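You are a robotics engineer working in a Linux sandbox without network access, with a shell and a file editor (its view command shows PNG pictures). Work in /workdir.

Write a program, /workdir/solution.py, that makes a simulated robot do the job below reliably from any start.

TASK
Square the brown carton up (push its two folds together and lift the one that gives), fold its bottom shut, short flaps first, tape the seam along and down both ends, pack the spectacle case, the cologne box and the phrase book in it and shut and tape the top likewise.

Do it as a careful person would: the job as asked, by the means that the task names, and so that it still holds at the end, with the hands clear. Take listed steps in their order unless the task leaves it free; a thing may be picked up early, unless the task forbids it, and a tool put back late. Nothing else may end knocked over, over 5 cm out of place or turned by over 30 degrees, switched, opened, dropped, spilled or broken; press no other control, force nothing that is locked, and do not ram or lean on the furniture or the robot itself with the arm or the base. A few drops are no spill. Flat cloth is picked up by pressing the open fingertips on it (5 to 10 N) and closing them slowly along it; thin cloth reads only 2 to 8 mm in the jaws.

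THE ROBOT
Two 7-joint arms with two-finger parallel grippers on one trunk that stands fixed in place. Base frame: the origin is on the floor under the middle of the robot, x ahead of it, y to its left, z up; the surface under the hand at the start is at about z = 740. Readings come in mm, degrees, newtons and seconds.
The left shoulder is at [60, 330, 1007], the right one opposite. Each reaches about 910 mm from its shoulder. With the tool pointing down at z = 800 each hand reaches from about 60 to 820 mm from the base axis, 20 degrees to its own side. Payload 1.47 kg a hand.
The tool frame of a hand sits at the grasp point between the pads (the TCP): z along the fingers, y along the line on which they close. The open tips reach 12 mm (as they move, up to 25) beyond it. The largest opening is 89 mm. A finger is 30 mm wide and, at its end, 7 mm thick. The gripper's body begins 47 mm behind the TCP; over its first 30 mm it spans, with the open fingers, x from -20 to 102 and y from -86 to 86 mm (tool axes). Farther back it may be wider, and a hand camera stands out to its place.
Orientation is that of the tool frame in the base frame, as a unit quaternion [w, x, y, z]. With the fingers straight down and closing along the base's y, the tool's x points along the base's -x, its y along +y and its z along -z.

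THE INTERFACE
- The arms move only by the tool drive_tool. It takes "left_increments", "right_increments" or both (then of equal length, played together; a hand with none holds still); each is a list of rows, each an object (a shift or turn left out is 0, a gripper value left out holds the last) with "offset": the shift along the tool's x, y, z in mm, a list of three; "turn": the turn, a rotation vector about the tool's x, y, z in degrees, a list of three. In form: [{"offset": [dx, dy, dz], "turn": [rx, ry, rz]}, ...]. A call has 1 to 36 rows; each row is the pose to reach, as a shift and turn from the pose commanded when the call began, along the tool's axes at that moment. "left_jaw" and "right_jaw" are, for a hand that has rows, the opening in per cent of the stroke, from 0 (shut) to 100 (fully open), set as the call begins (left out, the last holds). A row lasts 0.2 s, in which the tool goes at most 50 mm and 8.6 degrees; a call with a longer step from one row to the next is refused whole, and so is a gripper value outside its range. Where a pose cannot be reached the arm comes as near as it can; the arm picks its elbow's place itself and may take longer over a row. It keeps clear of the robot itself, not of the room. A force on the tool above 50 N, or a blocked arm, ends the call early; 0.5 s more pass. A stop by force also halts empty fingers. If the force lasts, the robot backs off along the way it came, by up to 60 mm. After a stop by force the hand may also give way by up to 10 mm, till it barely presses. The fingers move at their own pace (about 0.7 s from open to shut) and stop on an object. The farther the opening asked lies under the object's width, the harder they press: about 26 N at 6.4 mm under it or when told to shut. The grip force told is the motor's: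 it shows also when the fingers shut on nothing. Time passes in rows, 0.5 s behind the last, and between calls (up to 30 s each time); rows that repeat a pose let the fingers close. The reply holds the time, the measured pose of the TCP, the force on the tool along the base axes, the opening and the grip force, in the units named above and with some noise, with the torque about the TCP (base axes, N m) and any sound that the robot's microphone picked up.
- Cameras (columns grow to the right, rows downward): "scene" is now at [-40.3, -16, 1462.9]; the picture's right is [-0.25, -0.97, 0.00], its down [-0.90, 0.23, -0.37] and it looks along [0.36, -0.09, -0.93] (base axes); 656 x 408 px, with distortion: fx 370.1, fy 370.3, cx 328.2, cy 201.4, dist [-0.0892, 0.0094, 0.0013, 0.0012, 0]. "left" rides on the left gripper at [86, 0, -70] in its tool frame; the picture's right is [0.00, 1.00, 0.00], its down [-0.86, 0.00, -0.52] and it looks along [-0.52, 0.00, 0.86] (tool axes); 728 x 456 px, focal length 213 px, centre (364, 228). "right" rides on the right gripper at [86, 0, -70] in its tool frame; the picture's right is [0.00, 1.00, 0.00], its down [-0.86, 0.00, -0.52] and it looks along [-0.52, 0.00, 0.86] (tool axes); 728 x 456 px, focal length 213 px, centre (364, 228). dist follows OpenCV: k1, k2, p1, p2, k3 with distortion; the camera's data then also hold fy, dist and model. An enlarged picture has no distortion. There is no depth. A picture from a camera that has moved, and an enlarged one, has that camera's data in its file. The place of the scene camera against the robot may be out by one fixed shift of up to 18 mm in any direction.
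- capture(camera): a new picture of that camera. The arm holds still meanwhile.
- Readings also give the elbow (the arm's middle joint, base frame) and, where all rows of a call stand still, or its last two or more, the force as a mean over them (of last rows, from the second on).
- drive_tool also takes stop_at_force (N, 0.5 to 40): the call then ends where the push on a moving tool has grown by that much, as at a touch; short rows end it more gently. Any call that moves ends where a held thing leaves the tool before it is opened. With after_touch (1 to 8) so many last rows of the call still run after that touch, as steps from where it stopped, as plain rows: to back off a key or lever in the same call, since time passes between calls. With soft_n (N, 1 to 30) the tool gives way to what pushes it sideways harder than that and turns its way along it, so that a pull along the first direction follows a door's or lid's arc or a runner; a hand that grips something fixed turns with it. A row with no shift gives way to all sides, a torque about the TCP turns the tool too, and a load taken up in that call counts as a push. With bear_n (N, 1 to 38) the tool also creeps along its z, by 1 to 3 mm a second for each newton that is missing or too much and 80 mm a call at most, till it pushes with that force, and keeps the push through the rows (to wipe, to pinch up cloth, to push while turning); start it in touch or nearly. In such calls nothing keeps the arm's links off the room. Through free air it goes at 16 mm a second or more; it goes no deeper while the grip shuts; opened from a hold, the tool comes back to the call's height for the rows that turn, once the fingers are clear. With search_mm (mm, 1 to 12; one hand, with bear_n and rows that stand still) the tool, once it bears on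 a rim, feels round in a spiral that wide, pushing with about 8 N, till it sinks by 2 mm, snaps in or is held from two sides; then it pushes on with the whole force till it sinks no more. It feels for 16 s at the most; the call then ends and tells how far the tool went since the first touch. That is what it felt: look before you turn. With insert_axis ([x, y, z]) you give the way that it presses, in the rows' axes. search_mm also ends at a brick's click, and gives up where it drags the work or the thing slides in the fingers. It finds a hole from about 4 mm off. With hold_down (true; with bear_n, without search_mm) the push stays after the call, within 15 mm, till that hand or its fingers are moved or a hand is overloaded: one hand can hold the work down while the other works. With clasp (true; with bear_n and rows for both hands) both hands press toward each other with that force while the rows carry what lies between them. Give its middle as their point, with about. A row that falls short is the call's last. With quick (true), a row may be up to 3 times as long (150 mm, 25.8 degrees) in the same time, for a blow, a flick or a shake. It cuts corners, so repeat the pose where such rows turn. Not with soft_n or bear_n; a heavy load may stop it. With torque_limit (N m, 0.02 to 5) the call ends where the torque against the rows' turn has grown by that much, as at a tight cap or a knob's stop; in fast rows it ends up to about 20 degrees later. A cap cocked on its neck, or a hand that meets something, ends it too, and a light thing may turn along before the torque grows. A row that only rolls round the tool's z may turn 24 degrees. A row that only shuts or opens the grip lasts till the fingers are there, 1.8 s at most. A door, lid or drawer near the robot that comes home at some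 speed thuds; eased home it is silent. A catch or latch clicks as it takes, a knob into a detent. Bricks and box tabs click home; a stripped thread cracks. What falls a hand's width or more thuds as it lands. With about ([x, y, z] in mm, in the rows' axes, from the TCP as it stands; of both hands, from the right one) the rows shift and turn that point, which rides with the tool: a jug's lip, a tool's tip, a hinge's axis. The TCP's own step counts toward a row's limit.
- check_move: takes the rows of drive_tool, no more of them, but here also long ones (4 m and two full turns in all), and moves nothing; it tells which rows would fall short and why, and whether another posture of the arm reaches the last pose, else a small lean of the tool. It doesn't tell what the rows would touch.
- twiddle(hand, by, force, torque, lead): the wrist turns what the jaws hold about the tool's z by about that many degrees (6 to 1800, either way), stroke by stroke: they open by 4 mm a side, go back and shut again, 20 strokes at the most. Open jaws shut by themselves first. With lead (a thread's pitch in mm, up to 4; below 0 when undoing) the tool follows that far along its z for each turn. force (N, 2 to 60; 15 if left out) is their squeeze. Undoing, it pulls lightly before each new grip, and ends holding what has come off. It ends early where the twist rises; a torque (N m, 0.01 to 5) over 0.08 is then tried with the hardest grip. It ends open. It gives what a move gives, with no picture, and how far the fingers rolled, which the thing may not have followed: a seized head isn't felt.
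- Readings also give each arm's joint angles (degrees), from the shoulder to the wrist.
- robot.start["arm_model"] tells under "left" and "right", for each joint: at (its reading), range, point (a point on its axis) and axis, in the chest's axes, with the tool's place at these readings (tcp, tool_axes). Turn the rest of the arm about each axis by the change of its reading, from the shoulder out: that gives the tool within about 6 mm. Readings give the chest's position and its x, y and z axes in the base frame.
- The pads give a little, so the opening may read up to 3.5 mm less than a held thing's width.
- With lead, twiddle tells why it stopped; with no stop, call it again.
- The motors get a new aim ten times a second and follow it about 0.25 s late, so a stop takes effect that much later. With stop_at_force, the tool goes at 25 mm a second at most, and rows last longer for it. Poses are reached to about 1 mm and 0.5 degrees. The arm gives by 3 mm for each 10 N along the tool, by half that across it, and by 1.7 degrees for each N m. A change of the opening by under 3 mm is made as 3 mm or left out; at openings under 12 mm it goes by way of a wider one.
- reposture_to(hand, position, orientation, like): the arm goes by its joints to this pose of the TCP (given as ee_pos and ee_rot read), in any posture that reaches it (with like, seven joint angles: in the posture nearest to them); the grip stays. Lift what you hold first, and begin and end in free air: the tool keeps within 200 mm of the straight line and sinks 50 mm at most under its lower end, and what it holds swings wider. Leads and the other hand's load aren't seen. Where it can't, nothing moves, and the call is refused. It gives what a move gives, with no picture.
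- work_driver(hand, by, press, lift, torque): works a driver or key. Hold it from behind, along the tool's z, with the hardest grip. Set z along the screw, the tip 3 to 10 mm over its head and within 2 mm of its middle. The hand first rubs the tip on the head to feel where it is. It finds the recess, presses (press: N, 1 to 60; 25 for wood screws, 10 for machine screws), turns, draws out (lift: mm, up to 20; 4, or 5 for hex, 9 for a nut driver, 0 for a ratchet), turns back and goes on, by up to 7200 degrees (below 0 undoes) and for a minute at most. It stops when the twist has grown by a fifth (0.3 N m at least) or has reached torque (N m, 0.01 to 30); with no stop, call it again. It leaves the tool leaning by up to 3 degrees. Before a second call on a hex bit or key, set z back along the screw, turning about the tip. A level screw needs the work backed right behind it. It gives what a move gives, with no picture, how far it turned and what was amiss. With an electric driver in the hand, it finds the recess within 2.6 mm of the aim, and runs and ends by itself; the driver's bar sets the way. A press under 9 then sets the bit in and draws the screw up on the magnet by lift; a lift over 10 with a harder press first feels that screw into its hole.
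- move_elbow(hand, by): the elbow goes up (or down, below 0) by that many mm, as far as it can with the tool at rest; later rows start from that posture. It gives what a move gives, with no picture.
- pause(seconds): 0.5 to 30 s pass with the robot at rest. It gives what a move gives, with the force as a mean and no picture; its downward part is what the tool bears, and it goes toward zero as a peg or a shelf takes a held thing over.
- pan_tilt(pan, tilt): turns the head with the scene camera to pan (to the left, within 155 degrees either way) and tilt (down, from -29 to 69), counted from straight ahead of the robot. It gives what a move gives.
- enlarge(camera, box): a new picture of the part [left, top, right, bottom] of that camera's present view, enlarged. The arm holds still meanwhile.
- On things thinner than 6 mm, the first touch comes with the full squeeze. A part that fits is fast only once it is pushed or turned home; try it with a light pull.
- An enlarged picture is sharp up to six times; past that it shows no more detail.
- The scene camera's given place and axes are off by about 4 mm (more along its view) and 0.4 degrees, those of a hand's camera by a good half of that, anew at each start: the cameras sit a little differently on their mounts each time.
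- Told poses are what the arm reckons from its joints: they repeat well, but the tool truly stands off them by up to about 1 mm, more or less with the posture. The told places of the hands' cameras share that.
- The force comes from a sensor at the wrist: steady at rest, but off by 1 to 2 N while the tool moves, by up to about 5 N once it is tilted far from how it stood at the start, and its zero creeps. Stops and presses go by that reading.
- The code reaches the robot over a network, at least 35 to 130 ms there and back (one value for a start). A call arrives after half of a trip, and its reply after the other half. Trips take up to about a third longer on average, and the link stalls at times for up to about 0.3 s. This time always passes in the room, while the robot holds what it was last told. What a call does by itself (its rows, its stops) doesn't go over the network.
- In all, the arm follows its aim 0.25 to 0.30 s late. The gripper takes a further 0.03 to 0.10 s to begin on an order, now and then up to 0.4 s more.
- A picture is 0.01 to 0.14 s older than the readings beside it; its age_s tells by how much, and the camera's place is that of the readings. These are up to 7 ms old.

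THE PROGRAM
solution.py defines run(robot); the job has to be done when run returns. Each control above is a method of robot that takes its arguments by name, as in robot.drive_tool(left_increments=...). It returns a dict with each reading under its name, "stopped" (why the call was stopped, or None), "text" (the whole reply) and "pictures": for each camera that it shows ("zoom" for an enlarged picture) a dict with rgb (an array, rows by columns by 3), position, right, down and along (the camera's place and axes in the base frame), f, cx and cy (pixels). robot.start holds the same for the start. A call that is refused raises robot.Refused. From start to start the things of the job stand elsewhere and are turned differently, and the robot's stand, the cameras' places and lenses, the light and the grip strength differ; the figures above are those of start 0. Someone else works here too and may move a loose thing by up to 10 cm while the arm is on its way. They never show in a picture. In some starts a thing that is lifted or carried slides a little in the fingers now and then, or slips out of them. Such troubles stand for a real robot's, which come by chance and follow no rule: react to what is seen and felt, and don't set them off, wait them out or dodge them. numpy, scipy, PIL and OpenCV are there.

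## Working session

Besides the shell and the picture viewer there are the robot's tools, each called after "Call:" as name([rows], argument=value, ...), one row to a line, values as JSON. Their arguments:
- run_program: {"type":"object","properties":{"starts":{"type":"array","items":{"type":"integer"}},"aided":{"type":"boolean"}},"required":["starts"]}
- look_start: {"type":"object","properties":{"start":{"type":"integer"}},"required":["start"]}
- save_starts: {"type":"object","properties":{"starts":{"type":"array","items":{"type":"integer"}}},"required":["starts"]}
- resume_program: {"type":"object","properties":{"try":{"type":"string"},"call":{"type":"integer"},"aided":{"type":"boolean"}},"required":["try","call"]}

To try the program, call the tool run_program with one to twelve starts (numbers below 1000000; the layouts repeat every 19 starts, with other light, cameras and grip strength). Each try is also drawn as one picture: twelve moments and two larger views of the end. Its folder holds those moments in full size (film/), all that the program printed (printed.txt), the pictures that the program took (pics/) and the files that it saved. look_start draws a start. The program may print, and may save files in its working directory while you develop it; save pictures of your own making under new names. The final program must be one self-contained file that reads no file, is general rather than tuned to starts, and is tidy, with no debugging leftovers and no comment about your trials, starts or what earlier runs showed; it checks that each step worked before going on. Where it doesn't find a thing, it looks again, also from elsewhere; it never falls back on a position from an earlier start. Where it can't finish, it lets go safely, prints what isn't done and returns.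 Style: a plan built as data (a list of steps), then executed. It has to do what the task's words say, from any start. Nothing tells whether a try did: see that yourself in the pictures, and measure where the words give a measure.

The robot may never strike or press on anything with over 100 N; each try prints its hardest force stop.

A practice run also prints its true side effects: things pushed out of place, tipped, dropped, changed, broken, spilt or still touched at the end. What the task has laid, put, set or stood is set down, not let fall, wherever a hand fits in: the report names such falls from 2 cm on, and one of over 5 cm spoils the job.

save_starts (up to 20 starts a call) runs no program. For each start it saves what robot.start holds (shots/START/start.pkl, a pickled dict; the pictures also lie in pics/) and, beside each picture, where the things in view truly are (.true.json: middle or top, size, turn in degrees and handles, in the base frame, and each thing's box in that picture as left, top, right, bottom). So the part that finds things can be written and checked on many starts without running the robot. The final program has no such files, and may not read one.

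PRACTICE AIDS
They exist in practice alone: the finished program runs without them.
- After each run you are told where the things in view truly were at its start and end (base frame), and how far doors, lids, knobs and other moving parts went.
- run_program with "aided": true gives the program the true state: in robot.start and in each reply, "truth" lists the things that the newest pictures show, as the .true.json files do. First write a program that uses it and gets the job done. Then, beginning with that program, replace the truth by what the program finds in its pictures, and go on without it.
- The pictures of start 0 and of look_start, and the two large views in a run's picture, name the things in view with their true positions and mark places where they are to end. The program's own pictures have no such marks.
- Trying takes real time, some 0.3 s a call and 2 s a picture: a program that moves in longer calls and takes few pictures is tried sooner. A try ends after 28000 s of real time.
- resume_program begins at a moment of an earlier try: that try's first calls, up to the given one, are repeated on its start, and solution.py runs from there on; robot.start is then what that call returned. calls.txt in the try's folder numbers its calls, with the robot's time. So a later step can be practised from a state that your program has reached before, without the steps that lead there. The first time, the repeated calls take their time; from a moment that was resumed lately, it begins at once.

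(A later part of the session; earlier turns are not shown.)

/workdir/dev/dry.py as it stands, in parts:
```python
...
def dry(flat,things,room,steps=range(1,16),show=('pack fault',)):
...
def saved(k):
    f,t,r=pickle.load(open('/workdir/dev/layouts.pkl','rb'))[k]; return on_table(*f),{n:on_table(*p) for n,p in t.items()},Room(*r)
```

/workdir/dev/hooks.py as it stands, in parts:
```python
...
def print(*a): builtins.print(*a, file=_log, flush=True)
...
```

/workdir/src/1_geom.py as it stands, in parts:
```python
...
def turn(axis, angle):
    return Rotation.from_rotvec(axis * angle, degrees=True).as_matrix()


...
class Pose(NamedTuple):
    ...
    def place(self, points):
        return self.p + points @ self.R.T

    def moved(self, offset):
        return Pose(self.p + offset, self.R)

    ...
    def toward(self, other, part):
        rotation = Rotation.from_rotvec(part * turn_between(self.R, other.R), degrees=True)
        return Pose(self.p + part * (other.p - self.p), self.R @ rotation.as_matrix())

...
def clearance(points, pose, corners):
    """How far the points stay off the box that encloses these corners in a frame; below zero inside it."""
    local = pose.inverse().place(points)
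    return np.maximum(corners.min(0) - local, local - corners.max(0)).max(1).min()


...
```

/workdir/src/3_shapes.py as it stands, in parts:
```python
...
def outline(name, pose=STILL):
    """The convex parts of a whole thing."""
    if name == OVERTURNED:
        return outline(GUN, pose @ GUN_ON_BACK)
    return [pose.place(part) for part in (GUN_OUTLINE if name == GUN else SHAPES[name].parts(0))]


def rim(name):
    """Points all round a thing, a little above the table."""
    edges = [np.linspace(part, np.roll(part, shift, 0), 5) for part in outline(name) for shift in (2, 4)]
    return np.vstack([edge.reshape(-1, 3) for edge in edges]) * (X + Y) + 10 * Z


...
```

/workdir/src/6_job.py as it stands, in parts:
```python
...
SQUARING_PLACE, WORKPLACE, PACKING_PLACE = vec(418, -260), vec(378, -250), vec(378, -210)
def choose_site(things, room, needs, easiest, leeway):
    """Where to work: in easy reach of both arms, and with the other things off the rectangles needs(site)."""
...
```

```bash
cd /workdir; cat src/3_shapes.py src/4_eyes.py
```

```text
# ------------------------------------------------------------------ the things

HALF_LENGTH, HALF_WIDTH, HALF_BOARD = 107.0, 72.0, 1.75
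SHORT_HINGE, SHORT_FLAP, LONG_HINGE, LONG_FLAP = 44.0, 66.0, 48.0, 70.0
LONG_PANEL, SHORT_PANEL = 210.0, 140.0
# Height of the walls' middle in each attitude, and of the floor inside.
LYING, BOTTOM_UP, TOP_UP, FLOOR = 73.0, 119.0, 50.0, 8.0
ROLLER = 12.0
GUN, OVERTURNED = 'tape gun', 'overturned tape gun'


class Item(NamedTuple):
    colour: str
    size: tuple      # length, width, height
    coloured: float  # how far its colour reaches down its sides
    depth: float     # how far the fingertips reach down its sides
    seat: tuple      # its place along the carton and its height there
    hand_at: float   # the hand's place along the carton, where its camera clears the flaps


ITEMS = {
    'spectacle case': Item('red', (150, 54, 34), 30, 13, (0, FLOOR), 22),
    'cologne box': Item('blue', (100, 56, 36), 34, 24, (48, FLOOR + 34), 30),
    'phrase book': Item('green', (84, 58, 26), 2, 19, (-53, FLOOR + 34), -34),
}


def carton_faces(roll, corner=87.0, bottom=(90, 90), top=(0, 0)):
    """Walls and flaps, rolled from bottom up; a pair gives how far the short and the long flaps are folded."""
    c, s = cos_sin(corner)
    long = (LONG_PANEL / 2 + 3.7 * s) * Y
    short = (SHORT_PANEL / 2 + 3.7 * s) * vec(s, -c, 0)
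    faces = []
    for side in (1, -1):
        for kind, (middle, half, hinge, flap) in enumerate([(long, short, SHORT_HINGE, SHORT_FLAP),
                                                            (short, long, LONG_HINGE, LONG_FLAP)]):
            edge = side * middle + np.outer([1, -1], half)
            inward = -side * unit(middle - half * (middle @ half) / (half @ half))
            faces.append([edge + hinge * Z, edge - hinge * Z])
            for up, angles in ((Z, bottom), (-Z, top)):
                c, s = cos_sin(angles[kind])
                root = edge + np.outer([-4, 4], unit(half)) + (hinge + HALF_BOARD * abs(s)) * up
                faces.append([root, root + (flap + HALF_BOARD * s) * (c * up + s * inward)])
    faces = np.reshape(faces, (-1, 4, 3)) @ turn(Y, roll).T
    return faces + (4 * cos_sin(corner)[0] ** 2 - faces[..., 2].min()) * Z


def gun_disc(radius, heights):
    return np.array([vec(-105.3 + radius * c, 60.3 + radius * s, z)
                     for c, s in map(cos_sin, range(0, 360, 15)) for z in heights])


# The gun's frame lies under its roller, x pointing away from the handle.
GUN_HUB, GUN_HANDLE = gun_disc(36.7, [54]), block((-294, -164), (23.8, 43.8), (15, 44))
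GUN_OUTLINE = [np.vstack([gun_disc(54, [0, 56]), block((-14, 14), (-14, 28), (0, 58))]), GUN_HANDLE]
# Overturned, its side plate hides all that is red but the handle's end and a sliver of the hub.
GUN_ON_BACK = Pose(68 * Z, turn(Y, -4) @ turn(X, 180))
GUN_UNCOVERED = [np.minimum(GUN_HANDLE, (-181, 99, 99)), np.array([p for p in gun_disc(36.7, [4]) if p[1] > 76])]


class Shape(NamedTuple):
    colour: str
    parts: Callable        # its convex parts, given how far its springy crease is off the usual angle
    yaws: range = range(-30, 31, 15)


def item_shape(item):
    length, width, height = item.size
    box = block((-length / 2, length / 2), (-width / 2, width / 2), (height - item.coloured, height))
    return Shape(item.colour, lambda bend: [box], range(0, 180, 30))


SHAPES = {
    'flat': Shape('card', lambda bend: carton_faces(-90, 2, (0, 0))),
    'tube': Shape('card', lambda bend: carton_faces(-90, 74 + bend, (0, 0))),
    'upended': Shape('card', lambda bend: carton_faces(0, bottom=(0, 0))),
    'bottom folded': Shape('card', lambda bend: carton_faces(0, bottom=(95, 52 + bend))),
    'bottom taped': Shape('card', lambda bend: carton_faces(0)),
    'on its side': Shape('card', lambda bend: carton_faces(90)),
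    'open': Shape('card', lambda bend: carton_faces(180)),
    'flared': Shape('card', lambda bend: carton_faces(180, top=(0, bend - 43))),
    'top folded': Shape('card', lambda bend: carton_faces(180, top=(88, 52 + bend))),
    'top taped': Shape('card', lambda bend: carton_faces(180, top=(90, 90))),
    GUN: Shape('red', lambda bend: [GUN_HUB, GUN_HANDLE], range(0, 360, 20)),
    OVERTURNED: Shape('red', lambda bend: [GUN_ON_BACK.place(part) for part in GUN_UNCOVERED], range(0, 360, 20)),
    **{name: item_shape(item) for name, item in ITEMS.items()},
}


def outline(name, pose=STILL):
    """The convex parts of a whole thing."""
    if name == OVERTURNED:
        return outline(GUN, pose @ GUN_ON_BACK)
    return [pose.place(part) for part in (GUN_OUTLINE if name == GUN else SHAPES[name].parts(0))]


def rim(name):
    """Points all round a thing, a little above the table."""
    edges = [np.linspace(part, np.roll(part, shift, 0), 5) for part in outline(name) for shift in (2, 4)]
    return np.vstack([edge.reshape(-1, 3) for edge in edges]) * (X + Y) + 10 * Z


class Room(NamedTuple):
    """The table's edges, and the foot and left end of what leans behind the things; a shelf may stand at the left."""
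    front: float
    left: float
    back: float
    back_left: float

    def height(self, points, margin):
        """The height of the furniture under points that are to keep a margin from the shelf."""
        x, y = points[..., 0], points[..., 1]
        behind = np.clip(1.7 * (x - self.back) * (y < self.back_left + margin), 0, 275)
        return TABLE + np.where((x > self.front + 395 - margin) & (y > self.left + 25 - margin), 340, behind)



# ------------------------------------------------------------------ seeing

# Colours as log(R / G) and log(G / B), counted from the table's; glossy things look paler under a sheen.
COLOURS = {'grey': [(0, 0)], 'card': [(0.24, 0.38)], 'tape': [(0.5, 0.85)], 'red': [(0.8, 0.02), (0.45, -0.04)],
           'blue': [(-0.33, -0.42), (-0.15, -0.21)], 'green': [(-0.38, 0.3), (-0.22, 0.16)]}
HEAD_POSES = [(-22, 56), (-22, 68), (0, 54), (-45, 54)]
ROUGH_FIT, GOOD_FIT, SURE_FIT = 0.3, 0.24, 0.09


class View:
    """A picture, free of distortion, with each pixel's distance from the known colours."""

    def __init__(self, picture, hidden):
        rgb, f = np.asarray(picture['rgb'], np.uint8), picture['f']
        self.camera = Pose(vec(*picture['position']), np.array([picture['right'], picture['down'], picture['along']]).T)
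        self.f, self.centre = f, vec(picture['cx'], picture['cy'])
        if picture.get('dist') is not None:
            self.f = 0.92 * f
            given, ideal = (np.array([[fx, 0, self.centre[0]], [0, fy, self.centre[1]], Z])
                            for fx, fy in ((f, picture.get('fy', f)), (self.f, self.f)))
            rgb = cv2.undistort(rgb, given, np.array(picture['dist'], float), None, ideal)
        rgb = cv2.GaussianBlur(rgb.astype(np.float32), (0, 0), 0.7)
        self.light = rgb.max(2)
        self.trust = np.clip((self.light - 16) / 16, 0, 1)
        self.hide(hidden)
        tint = -np.diff(np.log(rgb + 4), axis=2)
        bright = tint[self.light * self.trust > 50]
        if len(bright) > 500:
            plain = np.linalg.norm(bright - np.percentile(bright, 25, 0), axis=1) < 0.15
            tint -= np.median(bright[plain] if plain.any() else bright, 0)
        self.distance = {name: np.min([cv2.magnitude(tint[..., 0] - a, tint[..., 1] - b) for a, b in shades], 0)
                         for name, shades in COLOURS.items()}

    def depth(self, points):
        return (points - self.camera.p) @ self.camera.R[:, 2]

    def project(self, points):
        local = (points - self.camera.p) @ self.camera.R
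        return self.centre + self.f * local[..., :2] / np.maximum(local[..., 2:], 10)

    def on_level(self, pixels, z):
        rays = np.column_stack([(pixels - self.centre) / self.f, np.ones(len(pixels))]) @ self.camera.R.T
        return self.camera.p + rays * (z - self.camera.p[2]) / np.minimum(rays[:, 2:], -1e-3)

    def sample(self, image, points):
        """Values of an image at a grid of points in the base frame; nothing where they are out of view."""
        return cv2.remap(image, self.project(points).astype(np.float32), None, cv2.INTER_LINEAR)

    def mask(self, bodies):
        mask = np.zeros(self.light.shape, np.uint8)
        for body in bodies:
            cv2.fillConvexPoly(mask, cv2.convexHull(np.int32(16 * self.project(body))), 1, shift=4)
        return mask

    def hide(self, bodies):
        self.trust[self.mask([body for body in bodies if self.depth(body).min() > 15]) > 0] = 0

    def shows_whole(self, name, pose):
        """Whether no coloured part of a thing in this pose would be hidden."""
        return all(self.sample(self.trust, pose.place(part)[None]).mean() > 0.6 for part in SHAPES[name].parts(0))

    def evidence(self, colour):
        """1 where a pixel has the colour, -1 where it has another, 0 where it says nothing."""
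        other = np.min([distance for name, distance in self.distance.items() if name != colour], 0)
        evidence = np.clip((other - self.distance[colour]) / 0.2, -1, 1) * self.trust
        if colour == 'card':
            # Tape and packed things lie within the carton's outline.
            evidence[(evidence < 0) & (other < self.distance['grey'])] = 0
        return evidence


class Sighting(NamedTuple):
    pose: Pose
    bend: float
    misfit: float    # the share of the shape and its surroundings that looks otherwise


class Overlay:
    """Lays a shape over the patches of its colour. A state is four numbers, the last one a small deviation."""

    def __init__(self, name, views, pose_of):
        self.shape, self.views, self.pose_of = SHAPES[name], views, pose_of
        self.sharp = [view.evidence(self.shape.colour) for view in views]
        self.soft = [cv2.GaussianBlur(evidence, (0, 0), 2) for evidence in self.sharp]

    def masks(self, state):
        pose = self.pose_of(*state)
        bodies = [pose.place(part) for part in self.shape.parts(np.clip(state[3], -25, 25))]
        return [view.mask(bodies) for view in self.views]

    def cost(self, state):
        return 0.02 * state[3] ** 2 - sum(cv2.mean(evidence, mask)[0] * cv2.countNonZero(mask)
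                                          for evidence, mask in zip(self.soft, self.masks(state)))

    def settle(self, state, *sizes):
        for size in sizes:
            simplex = np.vstack([state, state + size * np.diag([1, 1, 0.6, 1])])
            state = minimize(self.cost, state, method='Nelder-Mead',
                             options={'initial_simplex': simplex, 'xatol': size / 25, 'fatol': np.inf, 'maxfev': 250}).x
        return state

    def misfit(self, state):
        agrees = differs = area = 0
        for evidence, mask in zip(self.sharp, self.masks(state)):
            core, near, far = (operation(mask, np.ones((size, size), np.uint8)) > 0
                               for operation, size in ((cv2.erode, 3), (cv2.dilate, 5), (cv2.dilate, 15)))
            agrees += np.maximum(evidence[core], 0).sum()
            differs += np.maximum(-evidence[core], 0).sum() + np.maximum(evidence[far & ~near], 0).sum()
            area += core.sum()
        return 1.0 if agrees < max(100, 0.2 * area) else (differs + 0.02 * area) / (agrees + differs)

    def sighting(self, state):
        return Sighting(self.pose_of(*state), state[3], self.misfit(state))


def find(name, views, guess, reach):
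    """The best match for a thing that stands as the guess does, within reach of it."""
    shape = SHAPES[name]
    middle = np.mean([part.mean(0) for part in shape.parts(0)][:None if shape.colour == 'card' else 1], 0)
    expected = guess.place(middle)

    def pose_of(x, y, yaw, _):
        return Pose(vec(x, y, guess.p[2]), turn(Z, yaw)) @ STILL.moved(-middle * (X + Y))

    def seeds(places):
        return [min((vec(*place[:2], guess.yaw + yaw, 0) for yaw in shape.yaws), key=overlay.cost) for place in places]

    overlay = Overlay(name, views, pose_of)
    starts = sorted(seeds(expected + block((0, -60, 60), (0, -60, 60), [0])), key=overlay.cost)[:3]
    for view, evidence in zip(views, overlay.soft):
        _, _, stats, centres = cv2.connectedComponentsWithStats(np.uint8(evidence > 0.3))
        largest = [i for i in 1 + np.argsort(-stats[1:, cv2.CC_STAT_AREA])[:6] if stats[i, cv2.CC_STAT_AREA] > 60]
        starts += seeds(p for p in view.on_level(centres[largest], expected[2]) if np.linalg.norm(p - expected) < reach)
    states = [state for state in (overlay.settle(start, 16) for start in starts)
              if np.linalg.norm(state[:2] - expected[:2]) < reach]
    if not states:
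        return Sighting(guess, 0.0, 1.0)
    patch = min(states, key=overlay.misfit)[:2]
    state = min((state for state in states if np.linalg.norm(state[:2] - patch) < 40), key=overlay.cost)
    if name not in (GUN, OVERTURNED):
        state[2] = guess.yaw + (state[2] - guess.yaw + 90) % 180 - 90
    return overlay.sighting(overlay.settle(state, 6, 2))


def search(name, view, guess, reach):
    """How doubtful the best match in a wide view is, and its pose; what is partly hidden may be something else."""
    pose, _, misfit = find(name, [view], guess, reach)
    return misfit + 0.12 * (not view.shows_whole(name, pose)), pose


def find_in_hand(name, view, tool, grip):
    """The best match for a thing that was gripped so, and may have slid between the pads."""
    overlay = Overlay(name, [view], lambda x, z, angle, y: tool @ Pose(vec(x, y, z), turn(Y, angle)) @ grip.inverse())
    states = [overlay.settle(vec(0, 0, angle, 0), 8, 4, 1.5) for angle in (-20, 0, 20)]
    return overlay.sighting(min(states, key=overlay.cost))


def find_room(view, flat, things):
    """The table's front and left edges, and the foot of whatever stands behind the things."""
    bodies = [part for name, pose in {**things, 'flat': flat}.items() for part in outline(name, pose)]
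    rightmost, leftmost = np.percentile(np.vstack(bodies)[:, 1], (0, 100))
    bare = np.uint8(view.trust > 0) & ~cv2.dilate(view.mask(bodies), np.ones((9, 9), np.uint8))

    def grid(xs, ys):
        return np.stack(np.broadcast_arrays(xs[:, None], ys, TABLE), 2)

    def edge(places, points):
        """Going outward, the first steep fall in brightness."""
        light = np.ma.array(view.sample(view.light, points), mask=view.sample(bare, points) == 0)
        fall = np.ma.median(light[:-2] - light[2:], 1).filled(0)
        return places[1 + np.argmax(fall >= 0.6 * fall.max())]

    xs = np.arange(flat.p[0], 120, -3)
    front = edge(xs, grid(xs, np.arange(rightmost, leftmost, 10)))
    ys = leftmost - 30 + np.arange(0, 300, 3)
    left = edge(ys, grid(front + np.arange(20, 330, 10), ys).swapaxes(0, 1))
    beyond = grid(np.arange(flat.p[0] + 190, 1000, 3), np.arange(-650, left - 30, 3))
    printed = cv2.erode(view.sample(bare & (view.evidence('card') > 0.5), beyond), np.ones((3, 3), np.uint8))
    if not printed.any():
        return Room(front, left, flat.p[0] + 120, left)
    return Room(front, left, beyond[printed > 0][:, 0].min() - 70, beyond[printed > 0][:, 1].max() + 28)


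def shows_tape(view, carton, points):
    """Whether each of these points of the carton has more of the tape's tint than the card on both sides of it."""
    across = carton.place(points[:, None] + np.outer([-12, -6, 6, 12, -52, -42, 42, 52], X))
    tint = view.sample(view.distance['card'] - view.distance['tape'], across)
    return np.all(np.median(tint[:, :4], 1) - np.median(tint[:, 4:], 1) > 0.25)


def area_inside(view, carton, colour):
    """Square millimetres of a colour that show through the mouth of the open carton."""
    mouth = carton.place(block((-HALF_WIDTH, HALF_WIDTH), (-HALF_LENGTH, HALF_LENGTH), [TOP_UP + SHORT_HINGE]))
    if view.depth(mouth).min() < 15:
        return 0.0
    pixel = view.depth(carton.p + TOP_UP * Z) / view.f
    return np.sum(view.evidence(colour)[view.mask([mouth]) > 0] > 0.5) * pixel ** 2


class Eyes:
    def __init__(self, hands):
        self.hands = hands

    def view(self, camera, hidden=()):
        return View(self.hands.call('capture', camera=camera)['pictures'][camera], [*self.hands.outlines(), *hidden])

    def look(self, cameras):
        """Views in which the arms and their load say nothing."""
        load = self.hands.load
        held = outline(load.name, self.hands.pose(load.hand) @ (load.grip.tool @ load.slid).inverse()) if load else []
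        return [self.view(camera, held) for camera in cameras]

    def load_in_hand(self):
        """The load's pose in the tool's frame, or None."""
        load = self.hands.load
        if not load.grip.firm:
            return None
        tool = self.hands.pose(load.hand)
        sighting = find_in_hand(load.name, self.view(load.hand), tool, load.grip.tool)
        return tool.inverse() @ sighting.pose if sighting.misfit < ROUGH_FIT else None

    def watch_load(self):
        """Notes how far the load has slid, and gives that as a distance and an angle."""
        load, seen = self.hands.load, self.load_in_hand()
        if seen:
            load.slid = load.first_seen @ seen.inverse()
        return STILL.gap(load.slid)
```

```bash
cd /workdir; sed -n 1,62p runs/067_start118/log.txt | grep -v " q \[" | cut -c1-150; dev/build quiet from=67:4 s=118 to=5
```

```text
== 0 find the things call 0 t 0
   see flat [s] at [ 460.  -333.1] 13.1 bend 0 misfit 0.02 moved 104 err [  4.1 -12. ] 0.1
   see tape gun [s] at [ 632.4 -581.8] 31.0 bend 1 misfit 0.04 moved 396
   see spectacle case [s] at [385.   49.1] 18.3 bend 1 misfit 0.03 moved 287 err [ 3.  -6.9] -0.7
   see cologne box [s] at [432.3 -81.9] -8.1 bend 4 misfit 0.02 moved 149 err [ 6.3 -8.9] 0.9
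   see phrase book [s] at [566.1 -10.7] -0.2 bend -0 misfit 0.02 moved 248 err [ 5.1 -7.7] -1.2
   see tape gun [s] at [ 632.8 -584.1] 30.0 bend 1 misfit 0.05 moved 398
   see tape gun [s] at [ 630.6 -576.3] 33.9 bend -0 misfit 0.03 moved 391
   see tape gun [s] at [217.6  76.8] -173.8 bend 20 misfit 0.37 moved 385
   see tape gun [l] at [ 625.3 -549.8] 34.9 bend 6 misfit 0.10 moved 365
   see tape gun [r] at [ 626.5 -555.5] 34.8 bend -0 misfit 0.03 moved 370 err [0.7 1. ] 0.8
   peek  wall ? ? B ? ? ? 0 T ? ? ? ?
   room [ 202.   116.3  679.  -175. ]
== 1 square the carton up call 38 t 38
   see flat [lr] at [ 457.2 -320.1] 13.3 bend 6 misfit 0.02 moved 13
   see flat [lr] at [ 423.1 -329.6] 3.4 bend 11 misfit 0.02 moved 13
   see flat [lr] at [ 420.7 -329.3] 4.1 bend -12 misfit 0.04 moved 2 err [-1.3  0.5] 0.1
   at ['square_up:1196', 'feel_way:1106', 'feel_way:408', 'require:36'] call 73
Could not square the carton up: something is in the way.
   see flat [s] at [ 425.2 -342.6] 3.3 bend 0 misfit 0.02 moved 14 err [  4.2 -12.8] -0.7
   see tape gun [s] at [ 631.2 -571.3] 37.4 bend 1 misfit 0.03 moved 22
   see spectacle case [s] at [385.4  49.9] 19.3 bend 1 misfit 0.03 moved 1 err [ 3.4 -6.1] 0.3
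   see cologne box [s] at [ 500.1 -112. ] -9.8 bend 0 misfit 0.02 moved 74 err [  9.1 -10. ] 0.2
   see phrase book [s] at [565.4 -10.5] 1.8 bend -0 misfit 0.02 moved 1 err [ 4.4 -7.5] 0.8
   see flat [lr] at [ 419.9 -329.5] 4.1 bend -0 misfit 0.03 moved 14 err [-2.   0.3] 0.1
   see tube [lr] at [ 424.1 -310.8] 6.1 bend -26 misfit 0.32 moved 32 err [ 2.6 19.2] 2.1
   see flat [lr] at [ 422.9 -329.2] 3.6 bend 0 misfit 0.02 moved 14
   see flat [lr] at [ 395.3 -339.5] 0.3 bend 0 misfit 0.02 moved 5
   see flat [lr] at [ 392.7 -339.3] 0.7 bend -0 misfit 0.04 moved 3 err [-1.1  0.7] 0.7
   see flat [lr] at [ 395.5 -271.1] -84.2 bend -4 misfit 0.26 moved 17 err [71.2  7.9] -85.2
   see tube [lr] at [ 391.5 -288.8] 1.1 bend 3 misfit 0.04 moved 1 err [-2.5  0.2] 0.1
   peek  wall 75 75 B 0 0 0 0 T 0 0 0 0 [394, -272, 742] -89 0
== 2 stand it bottom up call 150 t 263
   see tube [lr] at [ 392.2 -289.8] -0.1 bend 3 misfit 0.02 moved 1 err [-1.8 -0.8] -1.1
   see tube [lr] at [ 340.3 -299.9] -20.2 bend 7 misfit 0.24 moved 22 err [-21.2 -10.9] -20.2
   see upended [lr] at [ 359.8 -289.3] 0.1 bend 7 misfit 0.05 moved 1 err [-1.7 -0.3] 0.1
   peek  wall 89 89 B 0 0 0 0 T 0 0 0 ? [289, -288, 859] -90 90
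== 3 fold the bottom shut call 180 t 322
resume 067_start118 213
```

Call:
resume_program(try="067_start118", call=213, aided=true)

```text
start 118: the program ran to its end; ended at 553 s after 93 calls; force stops 0; side effects: none; picture: runs/071_start118/film.png
truly, at the start (base frame, mm): brown carton middle [440.0, -253.0, 742.0], turned -77.0 degrees; spectacle case middle [382.0, 56.0, 757.0], turned 19.0 degrees; brown carton inside top [399.0, -262.0, 813.0], turned -77.0 degrees; cologne box middle [426.0, -73.0, 758.0], turned 81.0 degrees; phrase book middle [561.0, -3.0, 753.0], turned 91.0 degrees; brown carton back wall middle [472.0, -389.0, 751.0], turned to 178.0 degrees (shut 90.0, open 0.0); red tape gun middle [481.0, -596.0, 769.0], turned 34.0 degrees; brown carton back top flap middle [554.0, -369.0, 751.0], turned to 0.0 degrees (shut 90.0, open 0.0); brown carton back bottom flap middle [391.0, -408.0, 751.0], turned to 0.0 degrees (shut 90.0, open 0.0); brown carton front top flap middle [521.0, -233.0, 742.0], turned to 0.0 degrees (shut 90.0, open 0.0); brown carton front bottom flap middle [358.0, -272.0, 742.0], turned to 0.0 degrees (shut 90.0, open 0.0); brown carton left wall middle [431.0, -218.0, 748.0], turned to 2.0 degrees (shut 90.0, open 0.0); carton leaflet middle [775.0, -338.0, 873.0], turned -89.0 degrees; brown carton left top flap middle [509.0, -200.0, 748.0], turned to 0.0 degrees (shut 90.0, open 0.0); brown carton left bottom flap middle [354.0, -237.0, 748.0], turned to 0.0 degrees (shut 90.0, open 0.0); grey paperback book middle [730.0, 270.0, 1055.0], turned -84.0 degrees
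truly, at the end (base frame, mm): brown carton middle [288.0, -286.0, 859.0], turned -92.0 degrees; spectacle case middle [382.0, 56.0, 757.0], turned 19.0 degrees; brown carton inside top [360.0, -289.0, 901.0], turned -92.0 degrees; cologne box middle [491.0, -102.0, 758.0], turned 80.0 degrees; phrase book middle [561.0, -3.0, 753.0], turned 91.0 degrees; brown carton right bottom flap middle [359.0, -363.0, 899.0], turned to 96.6 degrees (shut 90.0, open 0.0); brown carton left bottom flap middle [361.0, -221.0, 901.0], turned to 94.4 degrees (shut 90.0, open 0.0); brown carton right wall middle [356.0, -399.0, 859.0], turned to 87.2 degrees (shut 90.0, open 0.0); brown carton left wall middle [364.0, -185.0, 859.0], turned to 87.2 degrees (shut 90.0, open 0.0); brown carton back bottom flap middle [396.0, -297.0, 907.0], turned to 90.5 degrees (shut 90.0, open 0.0); brown carton front bottom flap middle [324.0, -287.0, 907.0], turned to 90.4 degrees (shut 90.0, open 0.0); brown carton back wall middle [431.0, -298.0, 859.0], turned to 92.8 degrees (shut 90.0, open 0.0); brown carton right top flap middle [355.0, -399.0, 779.0], turned to 0.0 degrees (shut 90.0, open 0.0); brown carton left top flap middle [364.0, -185.0, 779.0], turned to 0.0 degrees (shut 90.0, open 0.0); red tape gun middle [484.0, -603.0, 769.0], turned 37.0 degrees; brown carton back top flap middle [431.0, -298.0, 775.0], turned to 0.8 degrees (shut 90.0, open 0.0)
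truly, parts that move: brown carton back wall turns from 90 (shut) to 0 (open) degrees: 178 at the start, 92.8 to 178 on the way, 92.8 at the end; brown carton back top flap turns from 90 (shut) to 0 (open) degrees: 0 at the start, 0 to 1.4 on the way, 0.8 at the end; brown carton back bottom flap turns from 90 (shut) to 0 (open) degrees: 0 at the start, 0 to 90.5 on the way, 90.5 at the end; brown carton front top flap turns from 90 (shut) to 0 (open) degrees: 0 at the start, -0.7 to 1 on the way, 0.4 at the end; brown carton front bottom flap turns from 90 (shut) to 0 (open) degrees: 0 at the start, 0 to 90.5 on the way, 90.4 at the end; brown carton left wall turns from 90 (shut) to 0 (open) degrees: 2 at the start, 2 to 87.2 on the way, 87.2 at the end; brown carton left top flap turns from 90 (shut) to 0 (open) degrees: 0 at the start, 0 to 0 on the way, 0 at the end; brown carton left bottom flap turns from 90 (shut) to 0 (open) degrees: 0 at the start, 0 to 94.4 on the way, 94.4 at the end
```

```bash
cd /workdir; dev/m 71; cat > /tmp/t3.py <<'E'
exec(open('/workdir/dev/dry.py').read())
rng=np.random.default_rng(1); from collections import Counter
C=[Counter(),Counter(),Counter()]
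for k in range(19):
    f,t,r=saved(k)
    fl=np.vstack(outline('flat'))
    for trial in range(13):
        th=dict(t)
        if trial:
            n=rng.choice(list(t)); a=rng.uniform(0,360); p=t[n].moved(turn(Z,a)@X*rng.uniform(50,100))
            if clearance(p.place(rim(n))*(X+Y)+742*Z,f,fl)<5: continue
            th[n]=p
        g=choose_site(th,r,lambda site:[(site,(40,215))]+[(f.toward(site,part),(118,175)) for part in(.25,.5,.75,1)],SQUARING_PLACE,(60,150))
        w=choose_site(th,r,lambda site:[(site,(118,135))],WORKPLACE,(40,65)); p=choose_site(th,r,lambda site:[(site,(118,135))],PACKING_PLACE,(40,65))
        for c,s in zip(C,(g,w,p)): c[tuple(s.p[:2].astype(int).tolist())]+=1
for c in C: print(sorted(c.items()))
E
time python3 /tmp/t3.py
```

```text
##### 071_start118 step 4 rrr|r|||r|rrrrrrr|r|rr|s

[((380, -330), 1), ((380, -270), 9), ((380, -260), 5), ((390, -300), 1), ((390, -280), 2), ((390, -170), 11), ((400, -350), 1), ((400, -330), 8), ((400, -300), 1), ((400, -270), 2), ((400, -260), 1), ((400, -250), 4), ((400, -240), 1), ((400, -210), 3), ((400, -200), 1), ((400, -190), 11), ((400, -180), 1), ((400, -160), 1), ((410, -340), 1), ((410, -310), 4), ((410, -290), 3), ((410, -260), 1), ((410, -250), 1), ((410, -240), 8), ((410, -230), 1), ((410, -220), 1), ((410, -210), 12), ((410, -200), 1), ((410, -190), 7), ((420, -330), 2), ((420, -320), 3), ((420, -300), 8), ((420, -290), 1), ((420, -280), 2), ((420, -270), 4), ((420, -260), 33), ((420, -250), 24), ((420, -240), 9), ((420, -230), 3), ((420, -220), 11), ((420, -210), 4), ((420, -200), 1), ((420, -180), 1), ((430, -340), 7), ((430, -290), 1), ((430, -280), 1), ((430, -230), 2), ((430, -190), 2), ((440, -320), 1), ((450, -350), 1), ((450, -250), 1)]
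[((370, -270), 1), ((370, -260), 1), ((370, -250), 13), ((370, -240), 11), ((380, -270), 9), ((380, -260), 11), ((380, -250), 98), ((380, -240), 9), ((380, -230), 1), ((380, -220), 12), ((390, -250), 25), ((400, -300), 1), ((400, -270), 2), ((400, -260), 1), ((400, -250), 31)]
[((360, -230), 1), ((370, -250), 1), ((370, -230), 1), ((370, -210), 13), ((380, -260), 8), ((380, -250), 12), ((380, -230), 2), ((380, -220), 14), ((380, -210), 103), ((380, -200), 11), ((390, -230), 1), ((390, -220), 2), ((390, -210), 22), ((400, -290), 1), ((400, -250), 2), ((400, -240), 1), ((400, -230), 6), ((400, -220), 2), ((400, -210), 23)]
real	1m10.057s
user	1m9.630s
sys	0m0.063s
```

```bash
cd /workdir; rm -rf /tmp/src_bak_071; cp -r src /tmp/src_bak_071; dev/build quiet; df -h /workdir | tail -1
```

```text
/dev/vda        252G  5.0G   77G   7% /
```

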